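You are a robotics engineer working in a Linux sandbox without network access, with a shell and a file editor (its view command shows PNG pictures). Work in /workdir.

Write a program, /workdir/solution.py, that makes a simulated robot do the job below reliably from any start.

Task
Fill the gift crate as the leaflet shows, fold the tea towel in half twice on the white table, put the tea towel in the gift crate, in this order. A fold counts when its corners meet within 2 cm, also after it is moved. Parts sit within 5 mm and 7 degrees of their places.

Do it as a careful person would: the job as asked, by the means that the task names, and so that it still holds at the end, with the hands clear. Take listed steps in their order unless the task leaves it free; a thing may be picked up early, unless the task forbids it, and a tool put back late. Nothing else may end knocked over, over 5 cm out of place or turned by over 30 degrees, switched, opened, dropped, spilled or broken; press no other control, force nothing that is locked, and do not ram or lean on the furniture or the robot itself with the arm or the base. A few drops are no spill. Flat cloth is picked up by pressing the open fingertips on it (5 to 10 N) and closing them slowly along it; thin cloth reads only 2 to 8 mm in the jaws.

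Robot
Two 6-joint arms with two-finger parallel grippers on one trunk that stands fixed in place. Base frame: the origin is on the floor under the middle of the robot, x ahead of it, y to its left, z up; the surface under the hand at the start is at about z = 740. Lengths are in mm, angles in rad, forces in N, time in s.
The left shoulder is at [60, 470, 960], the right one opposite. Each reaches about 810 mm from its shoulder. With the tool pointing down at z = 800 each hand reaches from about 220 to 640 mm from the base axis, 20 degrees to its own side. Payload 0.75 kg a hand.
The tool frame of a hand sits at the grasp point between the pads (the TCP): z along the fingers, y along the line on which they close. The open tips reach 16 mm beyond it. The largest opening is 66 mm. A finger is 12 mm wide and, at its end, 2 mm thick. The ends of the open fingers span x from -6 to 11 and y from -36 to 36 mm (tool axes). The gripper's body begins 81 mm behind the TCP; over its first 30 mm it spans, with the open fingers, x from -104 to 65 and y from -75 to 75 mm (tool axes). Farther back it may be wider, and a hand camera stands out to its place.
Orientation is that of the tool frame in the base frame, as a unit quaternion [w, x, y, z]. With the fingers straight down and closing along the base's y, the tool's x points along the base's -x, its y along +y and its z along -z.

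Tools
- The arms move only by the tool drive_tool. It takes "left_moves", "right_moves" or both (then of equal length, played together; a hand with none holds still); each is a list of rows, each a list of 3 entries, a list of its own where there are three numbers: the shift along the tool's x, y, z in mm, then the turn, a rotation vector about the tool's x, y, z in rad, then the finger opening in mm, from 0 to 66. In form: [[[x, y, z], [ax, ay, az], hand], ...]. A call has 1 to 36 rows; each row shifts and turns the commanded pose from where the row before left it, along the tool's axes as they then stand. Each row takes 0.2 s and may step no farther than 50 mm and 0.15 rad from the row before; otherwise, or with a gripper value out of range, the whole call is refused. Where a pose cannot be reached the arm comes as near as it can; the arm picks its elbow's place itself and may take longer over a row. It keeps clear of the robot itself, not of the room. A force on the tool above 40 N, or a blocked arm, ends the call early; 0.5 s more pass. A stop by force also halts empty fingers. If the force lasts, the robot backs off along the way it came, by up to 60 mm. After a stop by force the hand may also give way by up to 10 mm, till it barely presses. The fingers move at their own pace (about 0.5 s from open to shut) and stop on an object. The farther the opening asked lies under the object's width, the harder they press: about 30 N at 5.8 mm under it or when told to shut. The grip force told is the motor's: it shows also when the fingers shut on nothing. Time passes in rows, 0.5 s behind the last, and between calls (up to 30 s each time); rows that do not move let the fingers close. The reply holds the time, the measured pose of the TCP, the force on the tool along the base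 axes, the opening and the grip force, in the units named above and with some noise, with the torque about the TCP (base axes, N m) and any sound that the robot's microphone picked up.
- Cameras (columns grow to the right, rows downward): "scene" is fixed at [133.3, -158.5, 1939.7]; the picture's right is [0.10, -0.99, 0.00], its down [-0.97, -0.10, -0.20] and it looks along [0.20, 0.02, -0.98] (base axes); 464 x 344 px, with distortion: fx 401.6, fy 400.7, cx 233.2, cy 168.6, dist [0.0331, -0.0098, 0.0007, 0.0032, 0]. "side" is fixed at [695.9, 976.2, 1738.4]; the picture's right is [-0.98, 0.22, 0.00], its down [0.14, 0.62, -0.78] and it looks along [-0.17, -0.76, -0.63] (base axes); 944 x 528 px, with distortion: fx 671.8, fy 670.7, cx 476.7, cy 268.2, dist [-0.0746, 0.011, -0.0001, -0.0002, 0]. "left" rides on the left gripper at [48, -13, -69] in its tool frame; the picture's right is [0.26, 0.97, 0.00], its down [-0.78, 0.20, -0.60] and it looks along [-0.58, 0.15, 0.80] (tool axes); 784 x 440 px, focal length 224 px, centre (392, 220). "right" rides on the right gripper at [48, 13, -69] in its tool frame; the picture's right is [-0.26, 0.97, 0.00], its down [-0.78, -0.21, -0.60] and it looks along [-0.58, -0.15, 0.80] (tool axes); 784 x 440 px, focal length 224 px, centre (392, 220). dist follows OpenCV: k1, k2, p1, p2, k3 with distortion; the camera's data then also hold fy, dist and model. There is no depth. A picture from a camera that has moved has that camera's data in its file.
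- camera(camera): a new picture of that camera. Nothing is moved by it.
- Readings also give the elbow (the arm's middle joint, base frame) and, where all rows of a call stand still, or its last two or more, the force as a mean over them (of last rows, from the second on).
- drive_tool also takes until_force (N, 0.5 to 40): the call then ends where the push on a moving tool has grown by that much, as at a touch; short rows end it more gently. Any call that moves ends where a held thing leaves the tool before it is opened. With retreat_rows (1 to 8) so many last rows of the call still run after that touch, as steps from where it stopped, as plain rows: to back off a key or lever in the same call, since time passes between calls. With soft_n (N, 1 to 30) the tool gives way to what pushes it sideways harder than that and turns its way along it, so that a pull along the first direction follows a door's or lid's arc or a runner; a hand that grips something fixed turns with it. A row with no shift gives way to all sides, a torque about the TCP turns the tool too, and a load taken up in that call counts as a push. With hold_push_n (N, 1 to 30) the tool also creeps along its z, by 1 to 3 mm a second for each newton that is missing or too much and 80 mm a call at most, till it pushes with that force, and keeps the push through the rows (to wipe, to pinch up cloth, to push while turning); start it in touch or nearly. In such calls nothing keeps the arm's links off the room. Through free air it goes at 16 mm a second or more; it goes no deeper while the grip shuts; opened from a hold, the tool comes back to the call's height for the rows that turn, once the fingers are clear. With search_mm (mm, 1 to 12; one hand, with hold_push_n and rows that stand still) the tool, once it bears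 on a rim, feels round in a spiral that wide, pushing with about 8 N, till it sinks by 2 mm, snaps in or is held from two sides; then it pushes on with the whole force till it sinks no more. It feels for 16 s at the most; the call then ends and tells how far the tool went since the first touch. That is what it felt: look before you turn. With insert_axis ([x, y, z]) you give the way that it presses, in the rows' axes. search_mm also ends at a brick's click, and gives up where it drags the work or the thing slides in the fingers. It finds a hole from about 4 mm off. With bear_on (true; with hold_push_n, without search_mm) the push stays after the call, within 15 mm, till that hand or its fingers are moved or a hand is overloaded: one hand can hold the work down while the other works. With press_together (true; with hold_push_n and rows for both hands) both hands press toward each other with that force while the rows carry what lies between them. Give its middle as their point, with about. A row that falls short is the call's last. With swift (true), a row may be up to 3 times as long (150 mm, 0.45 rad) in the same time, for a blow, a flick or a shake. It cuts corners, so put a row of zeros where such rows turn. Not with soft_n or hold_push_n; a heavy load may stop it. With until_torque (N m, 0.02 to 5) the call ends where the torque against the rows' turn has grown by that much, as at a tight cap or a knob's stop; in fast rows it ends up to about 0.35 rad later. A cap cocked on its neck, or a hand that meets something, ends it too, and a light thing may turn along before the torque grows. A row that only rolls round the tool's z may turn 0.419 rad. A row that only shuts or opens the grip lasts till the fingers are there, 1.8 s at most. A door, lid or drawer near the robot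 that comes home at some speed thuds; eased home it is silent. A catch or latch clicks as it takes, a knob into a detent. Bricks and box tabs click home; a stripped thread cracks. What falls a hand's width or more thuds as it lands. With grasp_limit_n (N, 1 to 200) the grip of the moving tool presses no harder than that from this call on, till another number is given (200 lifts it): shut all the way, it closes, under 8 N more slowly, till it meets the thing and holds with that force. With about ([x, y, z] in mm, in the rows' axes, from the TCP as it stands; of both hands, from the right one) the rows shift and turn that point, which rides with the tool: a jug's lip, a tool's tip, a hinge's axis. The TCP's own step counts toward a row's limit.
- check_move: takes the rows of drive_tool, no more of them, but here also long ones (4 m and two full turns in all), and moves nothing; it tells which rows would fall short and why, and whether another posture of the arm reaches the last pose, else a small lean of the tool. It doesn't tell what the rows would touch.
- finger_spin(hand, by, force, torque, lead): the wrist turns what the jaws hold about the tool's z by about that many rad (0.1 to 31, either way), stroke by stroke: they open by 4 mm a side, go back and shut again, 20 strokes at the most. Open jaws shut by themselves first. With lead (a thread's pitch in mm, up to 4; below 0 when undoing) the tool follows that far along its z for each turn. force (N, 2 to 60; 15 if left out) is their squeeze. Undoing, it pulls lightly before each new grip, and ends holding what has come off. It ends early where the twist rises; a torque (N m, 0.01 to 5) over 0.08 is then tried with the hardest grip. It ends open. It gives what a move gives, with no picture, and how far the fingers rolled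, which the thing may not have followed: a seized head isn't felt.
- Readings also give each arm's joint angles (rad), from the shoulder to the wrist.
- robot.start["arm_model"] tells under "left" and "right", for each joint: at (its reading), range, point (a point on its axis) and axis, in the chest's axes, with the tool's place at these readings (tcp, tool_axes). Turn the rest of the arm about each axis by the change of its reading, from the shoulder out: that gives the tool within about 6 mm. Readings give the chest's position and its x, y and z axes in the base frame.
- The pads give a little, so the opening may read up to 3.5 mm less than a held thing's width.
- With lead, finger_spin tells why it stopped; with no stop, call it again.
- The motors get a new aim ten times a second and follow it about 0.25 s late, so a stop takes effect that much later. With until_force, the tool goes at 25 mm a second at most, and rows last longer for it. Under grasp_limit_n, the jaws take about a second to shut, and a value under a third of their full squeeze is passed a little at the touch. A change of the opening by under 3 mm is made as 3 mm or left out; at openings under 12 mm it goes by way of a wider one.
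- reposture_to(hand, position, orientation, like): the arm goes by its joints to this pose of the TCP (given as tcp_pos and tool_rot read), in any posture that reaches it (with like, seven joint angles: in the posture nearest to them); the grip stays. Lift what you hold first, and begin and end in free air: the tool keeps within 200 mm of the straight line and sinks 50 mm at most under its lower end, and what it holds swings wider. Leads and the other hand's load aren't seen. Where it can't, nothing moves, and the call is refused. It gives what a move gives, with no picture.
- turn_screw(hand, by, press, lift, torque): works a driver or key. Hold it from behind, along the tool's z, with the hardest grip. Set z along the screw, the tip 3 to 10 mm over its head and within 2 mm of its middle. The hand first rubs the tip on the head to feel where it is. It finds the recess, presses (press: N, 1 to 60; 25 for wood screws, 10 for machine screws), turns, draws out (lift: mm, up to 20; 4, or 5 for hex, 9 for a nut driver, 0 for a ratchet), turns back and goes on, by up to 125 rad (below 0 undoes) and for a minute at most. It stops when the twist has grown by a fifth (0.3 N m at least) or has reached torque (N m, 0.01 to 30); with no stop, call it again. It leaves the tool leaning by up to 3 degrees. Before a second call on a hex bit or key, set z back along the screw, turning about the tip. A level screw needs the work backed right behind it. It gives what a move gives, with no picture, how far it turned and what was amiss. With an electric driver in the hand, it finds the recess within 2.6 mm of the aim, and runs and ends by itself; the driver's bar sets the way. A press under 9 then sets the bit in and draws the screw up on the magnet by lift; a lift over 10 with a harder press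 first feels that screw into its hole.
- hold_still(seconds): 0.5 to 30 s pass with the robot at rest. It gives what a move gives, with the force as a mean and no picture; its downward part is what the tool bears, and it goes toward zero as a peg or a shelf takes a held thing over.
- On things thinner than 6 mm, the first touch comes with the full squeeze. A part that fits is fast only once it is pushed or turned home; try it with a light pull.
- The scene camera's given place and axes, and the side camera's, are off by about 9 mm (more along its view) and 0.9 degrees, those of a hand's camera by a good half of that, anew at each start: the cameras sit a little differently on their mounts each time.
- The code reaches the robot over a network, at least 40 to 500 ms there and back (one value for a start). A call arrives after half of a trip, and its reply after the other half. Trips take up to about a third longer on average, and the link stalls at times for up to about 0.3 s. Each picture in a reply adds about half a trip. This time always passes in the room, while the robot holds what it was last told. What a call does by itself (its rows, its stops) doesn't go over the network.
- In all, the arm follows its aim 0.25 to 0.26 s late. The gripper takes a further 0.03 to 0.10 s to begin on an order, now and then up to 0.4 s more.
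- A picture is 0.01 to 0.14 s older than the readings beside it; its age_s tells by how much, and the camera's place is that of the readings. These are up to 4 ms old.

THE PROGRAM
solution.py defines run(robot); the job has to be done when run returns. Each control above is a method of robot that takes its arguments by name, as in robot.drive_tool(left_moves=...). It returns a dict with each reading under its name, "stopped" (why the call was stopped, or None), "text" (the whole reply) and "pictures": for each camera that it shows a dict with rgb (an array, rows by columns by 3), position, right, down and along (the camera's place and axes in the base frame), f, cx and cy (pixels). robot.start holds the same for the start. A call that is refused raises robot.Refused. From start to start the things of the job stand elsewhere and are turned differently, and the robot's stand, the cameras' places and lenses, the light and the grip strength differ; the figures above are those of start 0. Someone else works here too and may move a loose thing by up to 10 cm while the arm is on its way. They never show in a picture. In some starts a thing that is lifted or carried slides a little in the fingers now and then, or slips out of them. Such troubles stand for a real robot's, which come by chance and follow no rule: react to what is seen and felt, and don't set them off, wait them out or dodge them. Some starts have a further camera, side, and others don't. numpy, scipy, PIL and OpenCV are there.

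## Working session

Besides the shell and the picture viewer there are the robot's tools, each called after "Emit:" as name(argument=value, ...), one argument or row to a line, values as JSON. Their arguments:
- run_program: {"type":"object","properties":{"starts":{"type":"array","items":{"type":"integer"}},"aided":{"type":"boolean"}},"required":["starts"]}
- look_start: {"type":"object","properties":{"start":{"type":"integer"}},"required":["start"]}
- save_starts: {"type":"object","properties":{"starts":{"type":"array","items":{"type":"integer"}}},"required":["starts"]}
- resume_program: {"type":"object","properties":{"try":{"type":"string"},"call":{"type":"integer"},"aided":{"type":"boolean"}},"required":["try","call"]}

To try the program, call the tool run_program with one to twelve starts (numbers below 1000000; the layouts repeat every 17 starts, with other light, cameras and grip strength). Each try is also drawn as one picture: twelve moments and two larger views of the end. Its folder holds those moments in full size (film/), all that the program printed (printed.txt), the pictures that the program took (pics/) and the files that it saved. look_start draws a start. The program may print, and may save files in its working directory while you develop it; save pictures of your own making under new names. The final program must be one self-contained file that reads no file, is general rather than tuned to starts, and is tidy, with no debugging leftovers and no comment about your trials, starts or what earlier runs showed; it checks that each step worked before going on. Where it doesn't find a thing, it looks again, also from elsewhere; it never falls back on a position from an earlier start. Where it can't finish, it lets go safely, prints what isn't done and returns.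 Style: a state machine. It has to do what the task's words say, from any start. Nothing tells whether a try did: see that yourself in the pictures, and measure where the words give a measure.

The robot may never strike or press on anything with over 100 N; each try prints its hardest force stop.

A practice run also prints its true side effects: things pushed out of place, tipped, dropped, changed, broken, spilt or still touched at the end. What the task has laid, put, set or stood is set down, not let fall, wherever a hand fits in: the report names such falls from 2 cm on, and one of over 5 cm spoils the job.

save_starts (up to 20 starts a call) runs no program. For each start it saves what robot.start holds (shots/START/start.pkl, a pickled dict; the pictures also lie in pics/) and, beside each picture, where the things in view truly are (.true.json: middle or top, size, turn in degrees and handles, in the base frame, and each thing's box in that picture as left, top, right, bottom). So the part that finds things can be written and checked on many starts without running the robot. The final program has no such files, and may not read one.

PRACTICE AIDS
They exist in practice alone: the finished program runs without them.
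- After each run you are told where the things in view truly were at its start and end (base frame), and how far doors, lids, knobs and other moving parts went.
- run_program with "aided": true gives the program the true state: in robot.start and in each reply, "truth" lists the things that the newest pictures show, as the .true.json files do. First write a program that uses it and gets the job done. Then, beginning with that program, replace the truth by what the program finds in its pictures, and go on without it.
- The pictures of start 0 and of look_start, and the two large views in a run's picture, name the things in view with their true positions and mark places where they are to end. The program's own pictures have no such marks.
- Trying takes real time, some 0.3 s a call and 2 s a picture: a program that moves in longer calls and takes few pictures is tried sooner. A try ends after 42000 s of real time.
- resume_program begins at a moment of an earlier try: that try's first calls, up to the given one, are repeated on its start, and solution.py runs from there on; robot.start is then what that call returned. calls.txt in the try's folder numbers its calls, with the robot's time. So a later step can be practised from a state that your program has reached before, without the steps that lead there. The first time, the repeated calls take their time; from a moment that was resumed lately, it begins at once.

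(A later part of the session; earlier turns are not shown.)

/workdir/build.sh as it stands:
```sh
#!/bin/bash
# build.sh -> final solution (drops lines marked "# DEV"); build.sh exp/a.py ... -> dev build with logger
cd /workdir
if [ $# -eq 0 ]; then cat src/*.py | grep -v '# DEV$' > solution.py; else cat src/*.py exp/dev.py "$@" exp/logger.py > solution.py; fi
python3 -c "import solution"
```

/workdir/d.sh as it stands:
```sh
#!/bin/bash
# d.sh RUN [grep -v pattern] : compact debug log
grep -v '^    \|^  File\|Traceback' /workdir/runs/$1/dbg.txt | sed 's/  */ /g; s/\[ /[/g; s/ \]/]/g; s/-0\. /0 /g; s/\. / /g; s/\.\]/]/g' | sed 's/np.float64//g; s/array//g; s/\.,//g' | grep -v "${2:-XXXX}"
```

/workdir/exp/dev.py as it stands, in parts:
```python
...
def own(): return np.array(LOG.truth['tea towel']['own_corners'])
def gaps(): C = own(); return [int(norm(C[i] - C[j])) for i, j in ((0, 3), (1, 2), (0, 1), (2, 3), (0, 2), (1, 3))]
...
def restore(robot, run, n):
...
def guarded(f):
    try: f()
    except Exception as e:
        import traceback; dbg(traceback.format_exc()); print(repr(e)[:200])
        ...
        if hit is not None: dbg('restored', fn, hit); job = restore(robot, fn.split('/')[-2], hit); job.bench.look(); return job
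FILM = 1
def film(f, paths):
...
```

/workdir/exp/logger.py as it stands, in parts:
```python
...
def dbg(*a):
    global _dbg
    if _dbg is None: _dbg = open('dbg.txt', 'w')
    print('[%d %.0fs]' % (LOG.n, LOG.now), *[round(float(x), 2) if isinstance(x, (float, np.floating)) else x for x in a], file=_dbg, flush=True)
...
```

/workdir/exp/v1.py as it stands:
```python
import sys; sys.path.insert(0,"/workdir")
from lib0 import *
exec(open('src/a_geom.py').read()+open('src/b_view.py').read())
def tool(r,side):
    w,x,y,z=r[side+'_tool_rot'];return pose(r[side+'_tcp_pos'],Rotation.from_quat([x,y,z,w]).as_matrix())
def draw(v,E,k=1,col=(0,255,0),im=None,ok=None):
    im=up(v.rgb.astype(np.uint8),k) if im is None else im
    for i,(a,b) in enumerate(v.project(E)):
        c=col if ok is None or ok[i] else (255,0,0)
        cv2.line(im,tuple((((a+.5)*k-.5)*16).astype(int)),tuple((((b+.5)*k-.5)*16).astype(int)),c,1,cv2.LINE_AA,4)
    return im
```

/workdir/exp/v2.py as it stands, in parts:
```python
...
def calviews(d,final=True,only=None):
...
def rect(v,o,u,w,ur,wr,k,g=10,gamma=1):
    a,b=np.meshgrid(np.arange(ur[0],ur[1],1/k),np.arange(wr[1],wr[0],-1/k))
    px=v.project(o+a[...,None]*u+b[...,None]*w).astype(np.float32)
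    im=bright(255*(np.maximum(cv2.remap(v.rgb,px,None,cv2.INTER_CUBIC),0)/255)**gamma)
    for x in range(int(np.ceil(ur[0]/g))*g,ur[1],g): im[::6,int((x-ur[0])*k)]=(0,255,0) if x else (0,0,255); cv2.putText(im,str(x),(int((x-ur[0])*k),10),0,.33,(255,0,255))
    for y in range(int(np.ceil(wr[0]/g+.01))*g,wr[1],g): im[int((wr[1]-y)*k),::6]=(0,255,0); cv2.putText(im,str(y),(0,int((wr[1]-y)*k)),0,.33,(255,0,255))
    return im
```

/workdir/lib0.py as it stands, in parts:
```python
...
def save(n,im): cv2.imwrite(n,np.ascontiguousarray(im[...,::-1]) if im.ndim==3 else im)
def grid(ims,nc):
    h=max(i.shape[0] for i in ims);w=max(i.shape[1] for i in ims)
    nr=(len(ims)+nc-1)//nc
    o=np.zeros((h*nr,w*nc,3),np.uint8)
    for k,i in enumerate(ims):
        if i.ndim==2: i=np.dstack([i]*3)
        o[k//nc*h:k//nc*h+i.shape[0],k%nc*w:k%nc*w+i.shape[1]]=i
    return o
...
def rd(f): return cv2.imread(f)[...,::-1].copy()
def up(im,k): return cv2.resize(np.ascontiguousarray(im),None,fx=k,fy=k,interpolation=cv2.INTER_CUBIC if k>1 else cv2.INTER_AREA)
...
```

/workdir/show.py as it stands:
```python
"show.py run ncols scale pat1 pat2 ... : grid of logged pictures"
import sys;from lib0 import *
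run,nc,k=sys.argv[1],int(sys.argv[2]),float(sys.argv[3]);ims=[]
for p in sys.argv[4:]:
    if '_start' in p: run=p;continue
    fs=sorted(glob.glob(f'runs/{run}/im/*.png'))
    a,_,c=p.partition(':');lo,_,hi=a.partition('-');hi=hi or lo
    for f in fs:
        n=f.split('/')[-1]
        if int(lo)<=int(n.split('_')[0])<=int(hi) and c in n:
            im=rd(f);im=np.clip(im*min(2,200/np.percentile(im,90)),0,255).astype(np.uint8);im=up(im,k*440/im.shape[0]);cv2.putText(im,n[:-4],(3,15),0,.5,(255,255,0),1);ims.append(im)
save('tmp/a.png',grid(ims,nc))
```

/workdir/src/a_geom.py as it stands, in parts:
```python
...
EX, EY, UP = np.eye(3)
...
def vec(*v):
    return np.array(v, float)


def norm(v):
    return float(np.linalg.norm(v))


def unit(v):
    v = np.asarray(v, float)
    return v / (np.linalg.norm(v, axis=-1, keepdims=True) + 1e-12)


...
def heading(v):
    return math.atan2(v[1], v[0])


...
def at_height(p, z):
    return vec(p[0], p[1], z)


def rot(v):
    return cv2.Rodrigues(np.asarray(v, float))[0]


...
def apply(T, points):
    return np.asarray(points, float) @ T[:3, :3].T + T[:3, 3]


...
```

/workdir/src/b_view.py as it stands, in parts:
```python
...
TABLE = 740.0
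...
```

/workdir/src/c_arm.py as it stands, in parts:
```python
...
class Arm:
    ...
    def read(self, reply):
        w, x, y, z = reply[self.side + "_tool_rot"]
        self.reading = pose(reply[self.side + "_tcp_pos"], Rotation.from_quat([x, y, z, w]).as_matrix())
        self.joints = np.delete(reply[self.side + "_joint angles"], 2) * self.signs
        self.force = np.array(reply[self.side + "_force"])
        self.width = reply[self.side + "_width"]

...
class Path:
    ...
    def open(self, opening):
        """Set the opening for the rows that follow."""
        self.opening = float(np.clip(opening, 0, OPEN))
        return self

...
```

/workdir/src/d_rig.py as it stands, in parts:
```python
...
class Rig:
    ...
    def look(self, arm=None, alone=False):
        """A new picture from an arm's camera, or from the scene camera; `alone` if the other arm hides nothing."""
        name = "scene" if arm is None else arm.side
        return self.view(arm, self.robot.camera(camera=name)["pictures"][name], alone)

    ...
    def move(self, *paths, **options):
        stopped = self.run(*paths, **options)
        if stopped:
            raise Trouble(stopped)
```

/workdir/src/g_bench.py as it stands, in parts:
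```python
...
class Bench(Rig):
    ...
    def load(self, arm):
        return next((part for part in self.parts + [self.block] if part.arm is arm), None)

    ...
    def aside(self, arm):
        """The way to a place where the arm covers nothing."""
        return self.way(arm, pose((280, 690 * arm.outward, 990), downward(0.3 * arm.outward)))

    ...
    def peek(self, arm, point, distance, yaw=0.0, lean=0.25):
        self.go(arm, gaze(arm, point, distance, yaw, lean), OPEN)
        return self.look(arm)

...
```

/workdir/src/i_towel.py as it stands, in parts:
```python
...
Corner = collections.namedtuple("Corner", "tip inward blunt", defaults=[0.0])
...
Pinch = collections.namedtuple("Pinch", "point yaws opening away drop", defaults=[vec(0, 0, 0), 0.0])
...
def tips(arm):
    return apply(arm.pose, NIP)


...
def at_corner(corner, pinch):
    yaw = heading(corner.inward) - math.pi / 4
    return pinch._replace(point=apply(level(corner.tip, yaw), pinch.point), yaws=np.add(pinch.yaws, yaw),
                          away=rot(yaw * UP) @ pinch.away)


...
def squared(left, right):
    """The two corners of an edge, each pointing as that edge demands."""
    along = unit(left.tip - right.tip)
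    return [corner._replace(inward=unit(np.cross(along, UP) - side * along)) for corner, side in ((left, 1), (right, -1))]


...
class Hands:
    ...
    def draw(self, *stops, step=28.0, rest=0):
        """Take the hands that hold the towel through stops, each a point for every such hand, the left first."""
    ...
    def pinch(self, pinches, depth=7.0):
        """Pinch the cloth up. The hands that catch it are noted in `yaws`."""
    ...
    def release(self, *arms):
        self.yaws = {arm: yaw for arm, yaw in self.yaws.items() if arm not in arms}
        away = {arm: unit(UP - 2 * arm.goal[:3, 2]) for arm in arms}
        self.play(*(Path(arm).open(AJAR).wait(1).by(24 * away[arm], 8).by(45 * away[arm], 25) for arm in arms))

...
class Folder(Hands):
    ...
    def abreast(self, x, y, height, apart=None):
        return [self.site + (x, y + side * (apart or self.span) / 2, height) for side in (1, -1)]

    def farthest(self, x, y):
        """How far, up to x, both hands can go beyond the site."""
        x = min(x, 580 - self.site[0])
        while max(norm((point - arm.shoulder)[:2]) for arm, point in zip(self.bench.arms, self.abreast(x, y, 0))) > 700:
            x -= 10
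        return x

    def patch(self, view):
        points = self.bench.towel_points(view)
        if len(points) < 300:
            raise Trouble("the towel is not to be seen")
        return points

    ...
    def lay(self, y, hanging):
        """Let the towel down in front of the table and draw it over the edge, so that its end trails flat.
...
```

```bash
cd /workdir; ./d.sh 022_start102 ' off \|route' | sed -n '/== STOW/,$p' | cut -c1-170 | head -14;  python3 show.py 022_start102 3 0.8 434-453 022_start111 454-472
```

```text
[433 782s] == STOW
[435 785s] pinch ('right', ([486 -1 744]), 81, 41)
[439 794s] pressed (6.2, ([-13 0 2]), 0) [396 94 746] [332 72 741] [362 105 744] [371 79 754]
[441 796s] lifted [2.8] [395 95 749] [331 73 741] [364 107 743] [370 80 748]
[442 799s] drew [2.8] [417 -2 977] | [439 50 847] [424 39 813] [457 32 821] [417 64 847]
[446 809s] drew [2.8] [603 -481 976] | [605 -444 831] [601 -472 802] [612 -442 812] [585 -442 829]
[447 814s] drew [2.8] [424 -479 773] | [552 -458 752] [556 -485 776] [558 -448 784] [551 -456 750]
[451 819s] STOWED [23 -112 11] [-4 -116 36] [34 -118 41] [25 -112 10] [2, 38, 37, 32, 32, 39]
[451 819s] == INSPECT
[453 822s] inspect 2460 [-120.26 -127.68 20] [96.08 43.6 20] [([-1 0 0 0 0]), ([0.8, 1 , -0.5, 22 , 0]), ([0.2, 2 , -0.5, 85 , 0]), ([0.8, 0 , -0.5, 53 , 0]), ([1.8, 0 , 
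[453 822s] == RETURN_BLOCK
```

View /workdir/tmp/a.png

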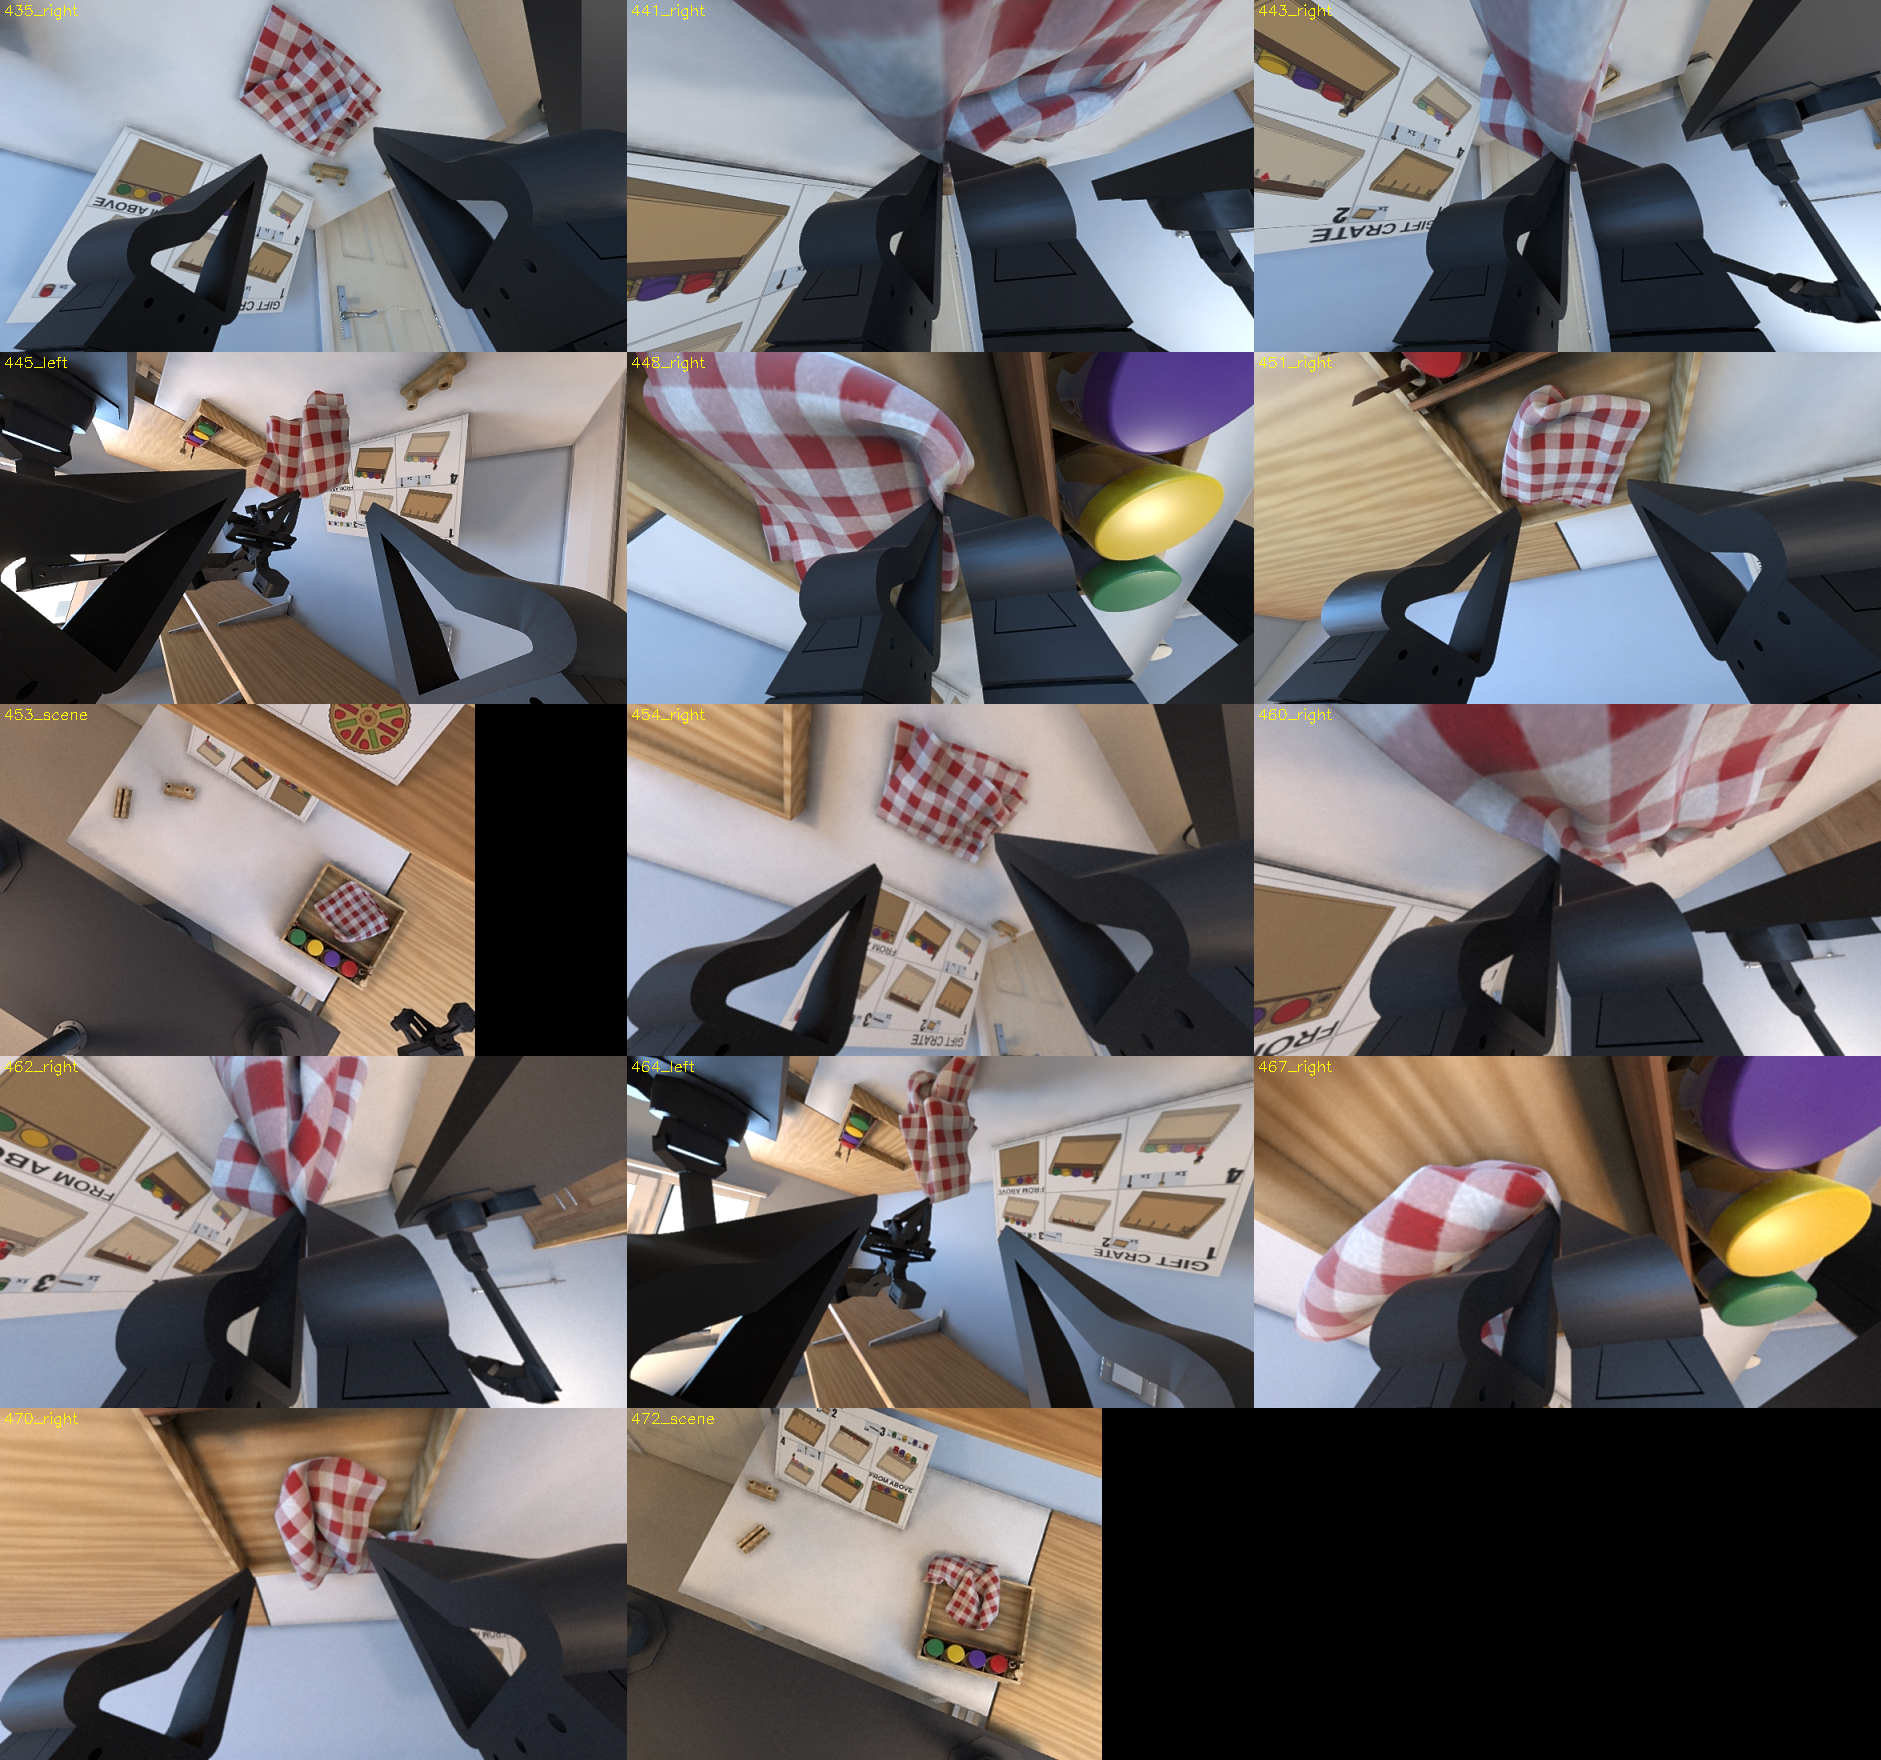

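```bash
cd /workdir; cat > tmp/dim.py <<'E'
import pickle,glob,numpy as np
for fn in sorted(glob.glob('runs/0[12]*/log.pkl')):
    f=open(fn,'rb');D=[]
    while 1:
        try:n,name,kw,r,t=pickle.load(f)
        except Exception:break
        for x in r.get('truth') or []:
            if x['name']=='tea towel':
                C=np.array(x['own_corners']);D.append([np.linalg.norm(C[i]-C[j]) for i,j in((0,3),(1,2),(0,1),(2,3),(0,2),(1,3))]);last=x
    if D and np.max(D)>330: print(fn[5:-8],np.max(D,0).round())
print(last)
E
python3 tmp/dim.py; cat exp/p3.py | head -40; grep -n "depth\|def pinch" tmp/i_towel_022.py
```

```text
011_start20 [379. 389. 288. 292. 469. 473.]
012_start20 [224. 174. 288. 292. 370. 325.]
013_start20 [381. 368. 292. 292. 469. 458.]
015_start20 [220. 162. 289. 292. 366. 325.]
017_start30 [374. 366. 279. 271. 478. 208.]
018_start43 [396. 389. 273. 266. 439. 431.]
018_start51 [384. 414. 279. 140. 473. 410.]
019_start20 [367. 393. 288. 292. 476. 441.]
021_start40 [322. 351. 216. 200. 432. 188.]
021_start57 [299. 359. 210. 289. 447. 180.]
021_start6 [328. 324. 209. 200. 396. 217.]
021_start74 [371. 406. 296. 286. 495. 452.]
021_start91 [335. 322. 146. 195. 423. 238.]
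022_start102 [409. 393. 298. 291. 452. 459.]
022_start104 [390. 385. 292. 291. 483. 465.]
022_start105 [380. 398. 248. 250. 493. 212.]
022_start106 [402. 341. 280. 193. 449. 264.]
022_start110 [389. 377. 294. 293. 485. 467.]
022_start111 [390. 387. 295. 294. 473. 451.]
023_start102 [316. 298. 293. 283. 409. 415.]
{'name': 'tea towel', 'centre': [462.0, -509.0, 764.0], 'corners': [[397.0, -398.0, 749.0], [450.0, -602.0, 756.0], [541.0, -554.0, 760.0], [512.0, -417.0, 757.0]], 'top_z': 804.0, 'own_corners': [[398.0, -415.0, 758.0], [516.0, -537.0, 747.0], [397.0, -398.0, 749.0], [403.0, -391.0, 750.0]], 'lies_open': 0.19}

import os
def trial(job, arm, kind, axis):
    b, f = job.bench, job.folder
    C = own(); order = np.argsort(-C[:, 1] * arm.outward); pair = C[order[:2]]; rest = C[order[2:]].mean(0)
    u = unit(at_height(rest - pair.mean(0), 0)); v = np.cross(UP, u); v = v if v[0] < 0 else -v
    tip = at_height((pair @ u).max() * u + (pair @ v).max() * v, TABLE) - job.offset
    d, e = (u, v) if axis == 0 else (v, u)
    name, opening, along, across, press = kind
    if name == 'wedge':
        offers = []
        for turn, side in itertools.product((0, -.3, .3, -.6, .6), (-1, 1)):
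            R = downward(heading(u) + turn + side * math.pi / 2, 0.85, heading(u) + turn); low = R[:, 1] * np.sign(-R[2, 1])
            T = pose(tip - 14 * u + across * v - R @ vec(4, 0, 17) - low * (opening / 2 + 2), R)
            offers.append((arm.strain(T) + 8 * turn ** 2, T))
        T, = f.choose(offers); low = T[:3, 1] * np.sign(-T[2, 1])
    else:
        T, = f.choose(f.pinch_poses(arm, tip + along * d + across * e, [heading(d)]))
    b.go(arm, shifted(T, 55 * UP), opening); b.move(Path(arm).line(shifted(T, 14 * UP), 20))
    path = Path(arm).correct().line(T, 5); back = unit(at_height(arm.shoulder - T[:3, 3], 0))
    if name == 'wedge':
        f.play(path.by(press * (0.57 * back - UP), 3).by((14 + along) * u, 4)); b.look(arm)
        f.play(Path(arm).open(0).by(low * opening / 2 * .5).wait(1))
    elif name == 'push':
        f.play(path); path = Path(arm).wait(4)
        for w in [*np.arange(opening - 5, 13, -5), 0]: path.open(w).wait(1)
        st = b.run(path, hold_push_n=press); b.align_soft = True; z = tips(arm)[2]
    else:
        path.by(press * (0.57 * back - UP), 5)
        for w in [*np.linspace(opening, 14, max(2, round((opening - 10) / 5)))[1:], 0]: path.open(w).by(-0.1 * UP)
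        f.play(path)
    w0, F, at = arm.width, arm.force[2], (tips(arm) - apply(T, NIP)).round()
    f.play(Path(arm).by((38 + press) * UP, 10)); b.look(arm)
    dbg('TRIAL', arm.side, kind, axis, 'lean', round(math.acos(-T[2, 2]) / DEG), 'gap', norm(pair[0] - pair[1]), w0, F, at, 'width', arm.width, 'z', np.sort(own()[order[:2], 2]) - 740)
    f.play(Path(arm).line(pose(at_height(arm.goal[:3, 3], T[2, 3] + 9), T[:3, :3]), 8))
    f.yaws[arm] = 0; f.release(arm)
    if name == 'push': b.align(arm)
KINDS = [('pinch', 30, 24, 21, 7), ('pinch', 30, 24, 21, 18), ('pinch', 60, 39, 21, 7), ('pinch', 60, 39, 21, 18),
         ('push', 60, 39, 21, 8), ('pinch', 60, 16, 21, 10), ('wedge', 30, 28, 25, 5), ('pinch', 18, 21, 21, 18)]
def run(robot):
76:    def pinch_poses(self, arm, point, yaws):
124:    def press_on(self, goals, depth, openings, slide=(0, 0, 0)):
131:        paths = [Path(arm).line(T, 5).by(depth * (0.57 * unit(at_height(arm.shoulder - T[:3, 3], 0)) - UP), 5)
141:    def pinch(self, jobs, opening=PINCH, depth=7.0, slide=(0, 0, 0)):
147:        self.press_on(goals, depth, [*np.arange(opening - 4, 13, -4), 0], slide)
387:    def take_corners(self, corners, yaws, opening=PINCH, depth=7.0):
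392:            goals = self.pinch({arm: (corner.tip + inset * corner.inward, [yaws[arm]]) for arm, corner in todo.items()}, wide, depth)
449:        for opening, depth in ((40, 16), (50, 20), (50, 24)):
451:            self.take_corners(ends, {self.left: across - math.pi / 2, self.right: across}, opening, depth)
481:        for depth in (2, 5, 8):
485:            self.pinch({arm: (spine - 14 * away, [heading(away) + math.pi / 2])}, 46, depth, -16 * away)
```

```bash
cd /workdir; sed -i 's/^FILM = 1/FILM = 0/' exp/dev.py; cat > exp/q1.py <<'E'

def TR(i): return at_height(own()[i] + (3, -2, 0), TABLE)
def report(tag, b, *arms):
    [b.look(a) for a in arms]; dbg(tag, *own(), gaps(), LOG.truth['tea towel']['lies_open'], [a.width for a in b.arms])
def trial(job):
    f, b = job.folder, job.bench
    L, R = b.arms
    far = f.farthest(320, 0)
    f.draw(f.abreast(far, 0, 62), step=18)
    f.release(L, R)
    cs = squared(Corner(TR(1), EX), Corner(TR(0), EX))
    f.pinch({L: at_corner(cs[0], Pinch(vec(22, 188, 0), [0], 40)), R: at_corner(cs[1], Pinch(vec(188, 22, 0), [math.pi / 2], 40))})
    f.span = norm(tips(L) - tips(R))
    f.draw([at_height(tips(a), TABLE + 215) for a in b.arms], step=20)
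    report('HUNG1', b, L)
    f.lay(0, 180)
    report('LAID1', b)
    x = TR(1)[0] - f.site[0] + 178
    f.draw(f.abreast(x, 0, 30), f.abreast(x + 6, 0, 14), step=10)
    f.release(L, R)
    report('FOLD1', b, L, R)
    left, right = squared(Corner((TR(1) + TR(2)) / 2, EX), Corner((TR(0) + TR(3)) / 2, EX))
    mid, out = (left.tip + right.tip) / 2, unit(left.inward + right.inward)
    b.move(b.aside(L))
    pts = f.patch(b.peek(R, mid + 150 * out, 250)); pts = pts[abs(np.cross(pts - mid, out)[:, 2]) < 30]
    deep = np.percentile((pts - mid) @ out, 99.5); dbg('deep', deep)
    f.pinch({L: Pinch(mid + 26 * out, [heading(out)], 50), R: Pinch(mid + (deep - 22) * out, [heading(out)], 50)}, 14)
    half = (tips(L) - tips(R)) * (0.5, 0.5, 0); middle = at_height(tips(L) - half, TABLE + 185); f.span = 2 * norm(half)
    for turn in (0, *[(math.pi / 2 - heading(half) % (2 * math.pi)) / 3] * 3):
        f.yaws, half = {arm: yaw + turn for arm, yaw in f.yaws.items()}, rot(turn * UP) @ half
        f.draw([middle + half, middle - half], step=20)
    report('HUNG2', b, L, R)
    f.lay(0, 135)
    report('LAID2', b)
    x = own()[:, 0].mean() + 3 - f.site[0] + 130
    f.draw(f.abreast(x, 0, 34), f.abreast(x + 6, 0, 18), step=10)
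    at = (tips(L) + tips(R)) / 2
    f.release(L, R)
    report('FOLD2', b, L, R)
    b.move(b.aside(L))
    pts = f.patch(b.peek(R, at - 50 * EX, 250)); spine = vec(np.percentile(pts[:, 0], 99), pts[:, 1].mean() + 10, TABLE)
    f.pinch({R: Pinch(spine - 28 * EX, [math.pi / 2], 44, EX, 4.5)})
    f.draw([spine - 70 * EX + 100 * UP], [spine - 70 * EX + 230 * UP], step=18)
    b.peek(L, tips(R) - 80 * UP, 330, lean=1.0); report('HUNG3', b)
    f.draw([apply(b.crate, (0, -150, 230))], step=18, rest=3)
    f.draw(*([apply(b.crate, (10, y, z))] for y, z in ((-160, 150), (-90, 110), (-20, 60), (30, 26))), step=14)
    report('IN', b, R)
    f.release(R)
    b.peek(R, apply(b.crate, (0, -30, 0)), 260); report('STOWED', b)
def run(robot):
    guarded(lambda: trial(restore(robot, '022_start102', 339)))
E
./build.sh exp/q1.py
```

```text
(no output)
```

Emit:
resume_program(
  try="022_start102",
  call=339,
  aided=true,
)

```text
start 102: the program ran to its end; ended at 706 s after 42 calls; force stops 0; side effects: tea towel is still touched; picture: runs/024_start102/film.png
truly, at the start (base frame, mm): gift crate middle [435.0, -477.0, 760.0], turned 89.0 degrees; crate divider middle [405.0, 265.0, 767.0], turned -156.0 degrees; rhubarb sauce jar middle [480.0, -222.0, 768.0], turned 139.0 degrees; chia jam jar middle [489.0, -75.0, 768.0], turned 174.0 degrees; maple syrup jar middle [676.0, -356.0, 768.0], turned -68.0 degrees; chutney jar middle [568.0, -186.0, 768.0], turned 53.0 degrees; jam spoon middle [516.0, 164.0, 804.0], turned -68.0 degrees; syrup dipper middle [537.0, 112.0, 800.0], turned -68.0 degrees; tea towel middle [377.0, 31.0, 761.0], its own corners [[489.0, 39.0, 741.0], [388.0, 41.0, 741.0], [265.0, -34.0, 741.0], [336.0, 56.0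, 791.0]], 18% lying open; white table top [530.0, -100.0, 740.0], turned 90.0 degrees; gift crate top [465.0, -477.0, 746.0], turned -91.0 degrees; slotted block middle [405.0, 265.0, 749.0], turned -66.0 degrees
truly, at the end (base frame, mm): gift crate middle [434.0, -483.0, 760.0], turned 90.0 degrees; crate divider middle [366.0, -484.0, 767.0], turned 90.0 degrees; rhubarb sauce jar middle [334.0, -550.0, 774.0], turned 112.0 degrees; chia jam jar middle [333.0, -496.0, 774.0], turned -5.0 degrees; maple syrup jar middle [335.0, -441.0, 774.0], turned 143.0 degrees; chutney jar middle [335.0, -385.0, 774.0], turned -21.0 degrees; jam spoon middle [347.0, -590.0, 798.0], turned 90.0 degrees; syrup dipper middle [318.0, -590.0, 795.0], turned -138.0 degrees; tea towel middle [181.0, 40.0, 860.0], its own corners [[177.0, 90.0, 804.0], [209.0, 135.0, 812.0], [176.0, 155.0, 778.0], [200.0, 122.0, 778.0]], 11% lying open; white table top [530.0, -100.0, 740.0], turned 90.0 degrees; gift crate top [464.0, -483.0, 746.0], turned -90.0 degrees; slotted block middle [405.0, 265.0, 749.0], turned -65.0 degrees; spoon holder middle [527.0, 139.0, 760.0], turned -69.0 degrees
truly, parts that move: light switch rocker turns from -7 (shut) to 7 (open) degrees: 7 at the start, 7 to 7 on the way, 7 at the end
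began 03:51:49
Trouble('the hands cannot get there')
ended 03:59:58 real 489 cpu 6 sim 705.8
```

```bash
cd /workdir; ./d.sh 024_start102 ' off \|route' | cut -c1-200; python3 show.py 024_start102 3 0.8 1-60
```

```text
[1 626s] drew [2.0, 1.4] [578 143 809] [578 -81 812] | [252 -100 741] [272 192 746] [568 157 787] [569 -97 789]
[2 629s] aim ('left', ([461 155 742]), -128, 7) ('right', ([444 -93 743]), 86, 21)
[7 640s] pressed (2.0, ([1 -1 1]), 13) (2.0, ([2 1 0]), 11) [275 -108 741] [293 185 746] [565 171 744] [536 -110 743]
[10 642s] lifted [2.0, 1.8] [283 -116 741] [291 179 745] [566 171 743] [531 -111 743]
[11 646s] drew [2.0, 1.8] [460 151 956] [445 -93 958] | [418 -133 818] [451 154 790] [538 146 771] [443 -110 751]
[12 646s] HUNG1 [431 -133 818] [439 155 790] [502 160 753] [450 -110 751] [73, 73, 289, 274, 308, 268] 0.12 [2.0, 1.8]
[13 649s] drew [2.0, 1.8] [258 153 968] [259 -92 970] | [238 -129 827] [223 159 805] [282 173 756] [252 -109 764]
[14 652s] drew [2.0, 1.8] [181 153 963] [182 -93 964] | [180 -129 821] [178 161 801] [211 174 751] [197 -110 758]
[15 654s] drew [2.0, 1.8] [182 152 878] [182 -91 880] | [169 -117 722] [173 173 727] [201 162 658] [190 -117 687]
[16 658s] drew [2.0, 1.8] [402 152 817] [404 -90 818] | [280 -126 742] [266 167 749] [233 189 741] [223 -107 741]
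[17 658s] laid 144.0 71.73 28.0
[18 660s] drew [2.0, 1.8] [403 152 845] [403 -90 845] | [306 -126 741] [294 167 749] [261 189 741] [249 -107 741]
[19 660s] laid 144.0 99.73 1.0
[19 660s] LAID1 [307 -126 741] [294 167 749] [261 189 741] [249 -107 741] [61, 40, 293, 296, 318, 277] 0.4 [2.0, 1.8]
[20 666s] drew [2.0, 1.8] [484 149 760] [484 -88 761] | [332 -118 742] [332 175 749] [303 200 741] [275 -97 741]
[23 669s] FOLD1 [332 -118 742] [331 175 749] [302 199 741] [275 -97 741] [60, 38, 293, 297, 318, 277] 0.52 [36.0, 35.8]
[26 674s] deep 196.62
[26 674s] aim ('left', ([339 37 744]), -25, 41) ('right', ([487 30 744]), 32, 48)
[31 689s] pressed (6.2, ([7 2 1]), 16) (4.0, ([-1 2 0]), 11) [324 -95 742] [322 143 748] [299 181 741] [278 -82 741]
[34 690s] lifted [2.6, 2.0] [324 -88 743] [316 140 747] [291 176 741] [280 -71 741]
[35 694s] drew [2.6, 2.0] [342 41 926] [488 27 924] | [344 -6 798] [317 78 821] [313 40 778] [343 37 792]
[36 696s] drew [2.4, 2.0] [354 73 926] [478 -7 922] | [336 28 799] [346 118 822] [321 92 783] [355 73 788]
[37 698s] drew [2.4, 2.0] [378 97 927] [450 -32 922] | [352 63 799] [389 141 824] [354 138 787] [375 112 787]
[38 700s] drew [2.4, 2.0] [411 105 926] [417 -43 922] | [360 95 814] [441 138 824] [409 154 788] [418 117 786]
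[40 700s] HUNG2 [376 96 811] [437 137 824] [402 152 788] [414 119 786] [50, 52, 74, 35, 65, 47] 0.12 [2.4, 2.0]
[41 703s] drew [2.4, 2.0] [256 102 922] [261 -44 919] | [214 95 809] [274 134 815] [231 146 785] [250 116 781]
[42 706s] drew [2.4, 2.0] [180 102 917] [185 -44 915] | [177 90 804] [209 135 812] [176 156 778] [200 122 778]
<run_path>.Trouble: the hands cannot get there
```

View /workdir/tmp/a.png

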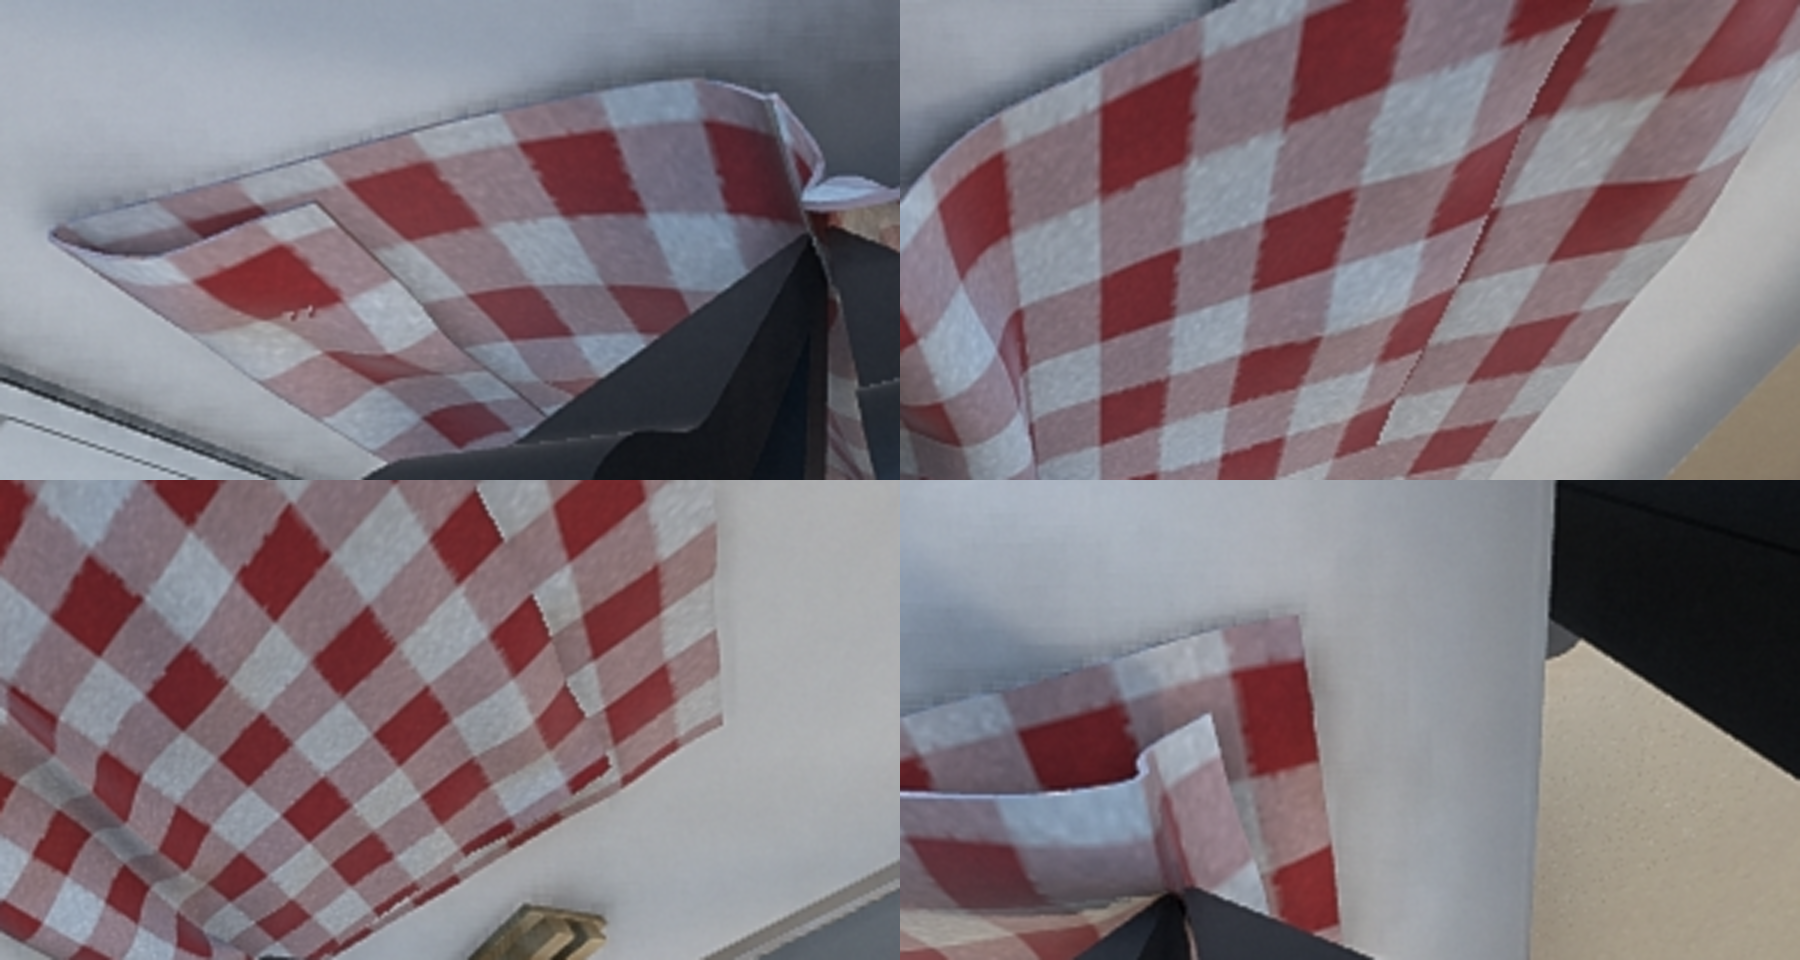

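```bash
cd /workdir; cat exp/v2.py lib0.py | head -70; python3 - <<'E'
from lib0 import *
a=rd('runs/024_start102/im/010_right.png')[100:260,120:420];b=rd('runs/024_start102/im/023_right.png')[0:160,420:720];c=rd('runs/024_start102/im/026_right.png')[0:160,380:680];d=rd('runs/023_start102/im/005_right.png')[40:200,300:600]
save('tmp/a.png',grid([up(x,3) for x in (a,b,c,d)],2))
E
```

```text
import sys; sys.path.insert(0,"/workdir")
from lib0 import *
for _f in sorted(glob.glob('src/*.py')): exec(compile(open(_f).read(),_f,'exec'))
exec('def tool'+open('exp/v1.py').read().split('def tool')[1])
def g6(g): return np.r_[g[:3], g[3:] / DEG].round(1)
def calviews(d,final=True,only=None):
    "dict n -> calibrated View (with .cam .tool .truth .read)"
    C=pickle.load(open(f'runs/{d}/views.pkl','rb'));out={};th={}
    for n,name,kw,r,t in runlog(d):
        if 'left_tcp_pos' in r:last=r
        for t in r.get('truth') or []: th[t['name']+('_top' if 'top' in t else '')]=t
        if n in C and (only is None or n in only):
            (c,p),=r['pictures'].items();p=dict(p,rgb=rd(f'runs/{d}/'+p['rgb']));v=View(p,C[n][0 if final else 1]);v.picture=p
            v.hidden=np.unpackbits(C[n][2])[:v.hidden.size].reshape(v.hidden.shape)*255;v.cam=c;v.arm=None if c=='scene' else c;v.tool=C[n][3];v.truth=dict(th);v.rd=last;v.n=n;out[n]=v
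    return out
def tpose(t,z=740): return pose(at_height(t['centre'],z),rot(t['yaw']*DEG*UP))
def bright(im): return np.clip(im*min(2.5,200/np.percentile(im,90)),0,255).astype(np.uint8)
def rect(v,o,u,w,ur,wr,k,g=10,gamma=1):
    a,b=np.meshgrid(np.arange(ur[0],ur[1],1/k),np.arange(wr[1],wr[0],-1/k))
    px=v.project(o+a[...,None]*u+b[...,None]*w).astype(np.float32)
    im=bright(255*(np.maximum(cv2.remap(v.rgb,px,None,cv2.INTER_CUBIC),0)/255)**gamma)
    for x in range(int(np.ceil(ur[0]/g))*g,ur[1],g): im[::6,int((x-ur[0])*k)]=(0,255,0) if x else (0,0,255); cv2.putText(im,str(x),(int((x-ur[0])*k),10),0,.33,(255,0,255))
    for y in range(int(np.ceil(wr[0]/g+.01))*g,wr[1],g): im[int((wr[1]-y)*k),::6]=(0,255,0); cv2.putText(im,str(y),(0,int((wr[1]-y)*k)),0,.33,(255,0,255))
    return im
import pickle, json, glob, numpy as np, cv2
def load(s):
    st=pickle.load(open(f'shots/{s}/start.pkl','rb'))
    th={}
    for f in sorted(glob.glob(f'shots/{s}/pics/*.true.json')):
        for t in json.load(open(f))['things']:
            th[t['name']+('_top' if 'top' in t else '')]=t
    return st,th
def save(n,im): cv2.imwrite(n,np.ascontiguousarray(im[...,::-1]) if im.ndim==3 else im)
def grid(ims,nc):
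    h=max(i.shape[0] for i in ims);w=max(i.shape[1] for i in ims)
    nr=(len(ims)+nc-1)//nc
    o=np.zeros((h*nr,w*nc,3),np.uint8)
    for k,i in enumerate(ims):
        if i.ndim==2: i=np.dstack([i]*3)
        o[k//nc*h:k//nc*h+i.shape[0],k%nc*w:k%nc*w+i.shape[1]]=i
    return o
def runlog(d):
    out=[]
    with open(f'runs/{d}/log.pkl','rb') as f:
        while True:
            try: out.append(pickle.load(f))
            except EOFError: break
    return out
def views(d):
    "pictures with the last readings: list of (n, cam, pic, readings)"
    out=[];last=None
    for n,name,kw,r,t in runlog(d):
        if 'left_tcp_pos' in r: last=r
        for c,p in r['pictures'].items():
            out.append((n,c,dict(p,rgb=cv2.imread(f'runs/{d}/'+p['rgb'])[...,::-1].copy()),last))
    return out
def rd(f): return cv2.imread(f)[...,::-1].copy()
def up(im,k): return cv2.resize(np.ascontiguousarray(im),None,fx=k,fy=k,interpolation=cv2.INTER_CUBIC if k>1 else cv2.INTER_AREA)
np.set_printoptions(precision=2, suppress=True, linewidth=200)
```

View /workdir/tmp/a.png

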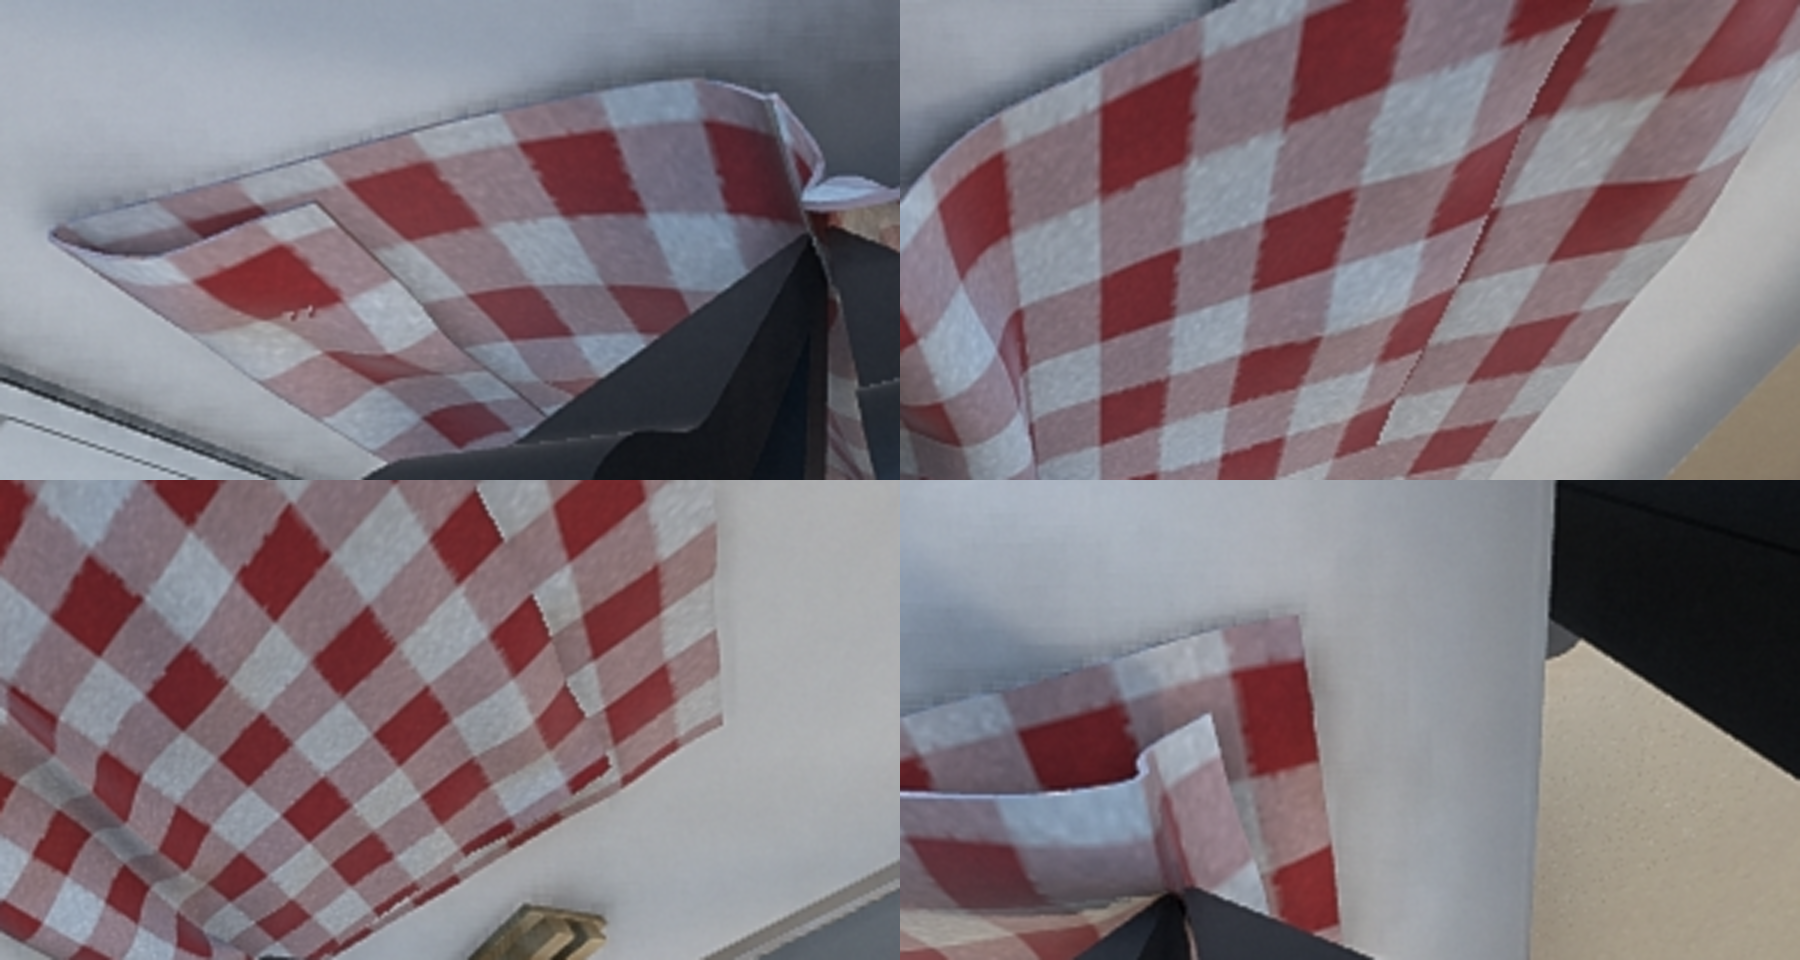

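```bash
cd /workdir; cat > tmp/top.py <<'E'
"top.py k x0 x1 y0 y1 ncols run n n run n ... : rectified top views (x up, y left)"
exec(open('exp/v2.py').read())
k=float(sys.argv[1]);x0,x1,y0,y1,nc=map(int,sys.argv[2:7]);ims=[]
for a in sys.argv[7:]:
    if 'start' in a: run=a;continue
    v=calviews(run,only=[int(a)])[int(a)]
    im=rect(v,vec(0,0,743),-EY,EX,(-y1,-y0),(x0,x1),k,50)
    for i,c in enumerate(v.truth['tea towel']['own_corners'] if 'tea towel' in v.truth else []):
        p=(int((y1-c[1]+2)*k),int((x1-c[0]-3)*k));cv2.circle(im,p,3,(0,0,255),1);cv2.putText(im,str(i),(p[0]+4,p[1]),0,.4,(0,0,255))
    cv2.putText(im,run[:3]+':'+a,(30,25),0,.5,(255,255,0));ims.append(im)
save('tmp/a.png',grid(ims,nc))
E
python3 tmp/top.py 1.5 220 560 -160 240 3 023_start102 14 52 74 024_start102 19 23 26
```

```text
(no output)
```

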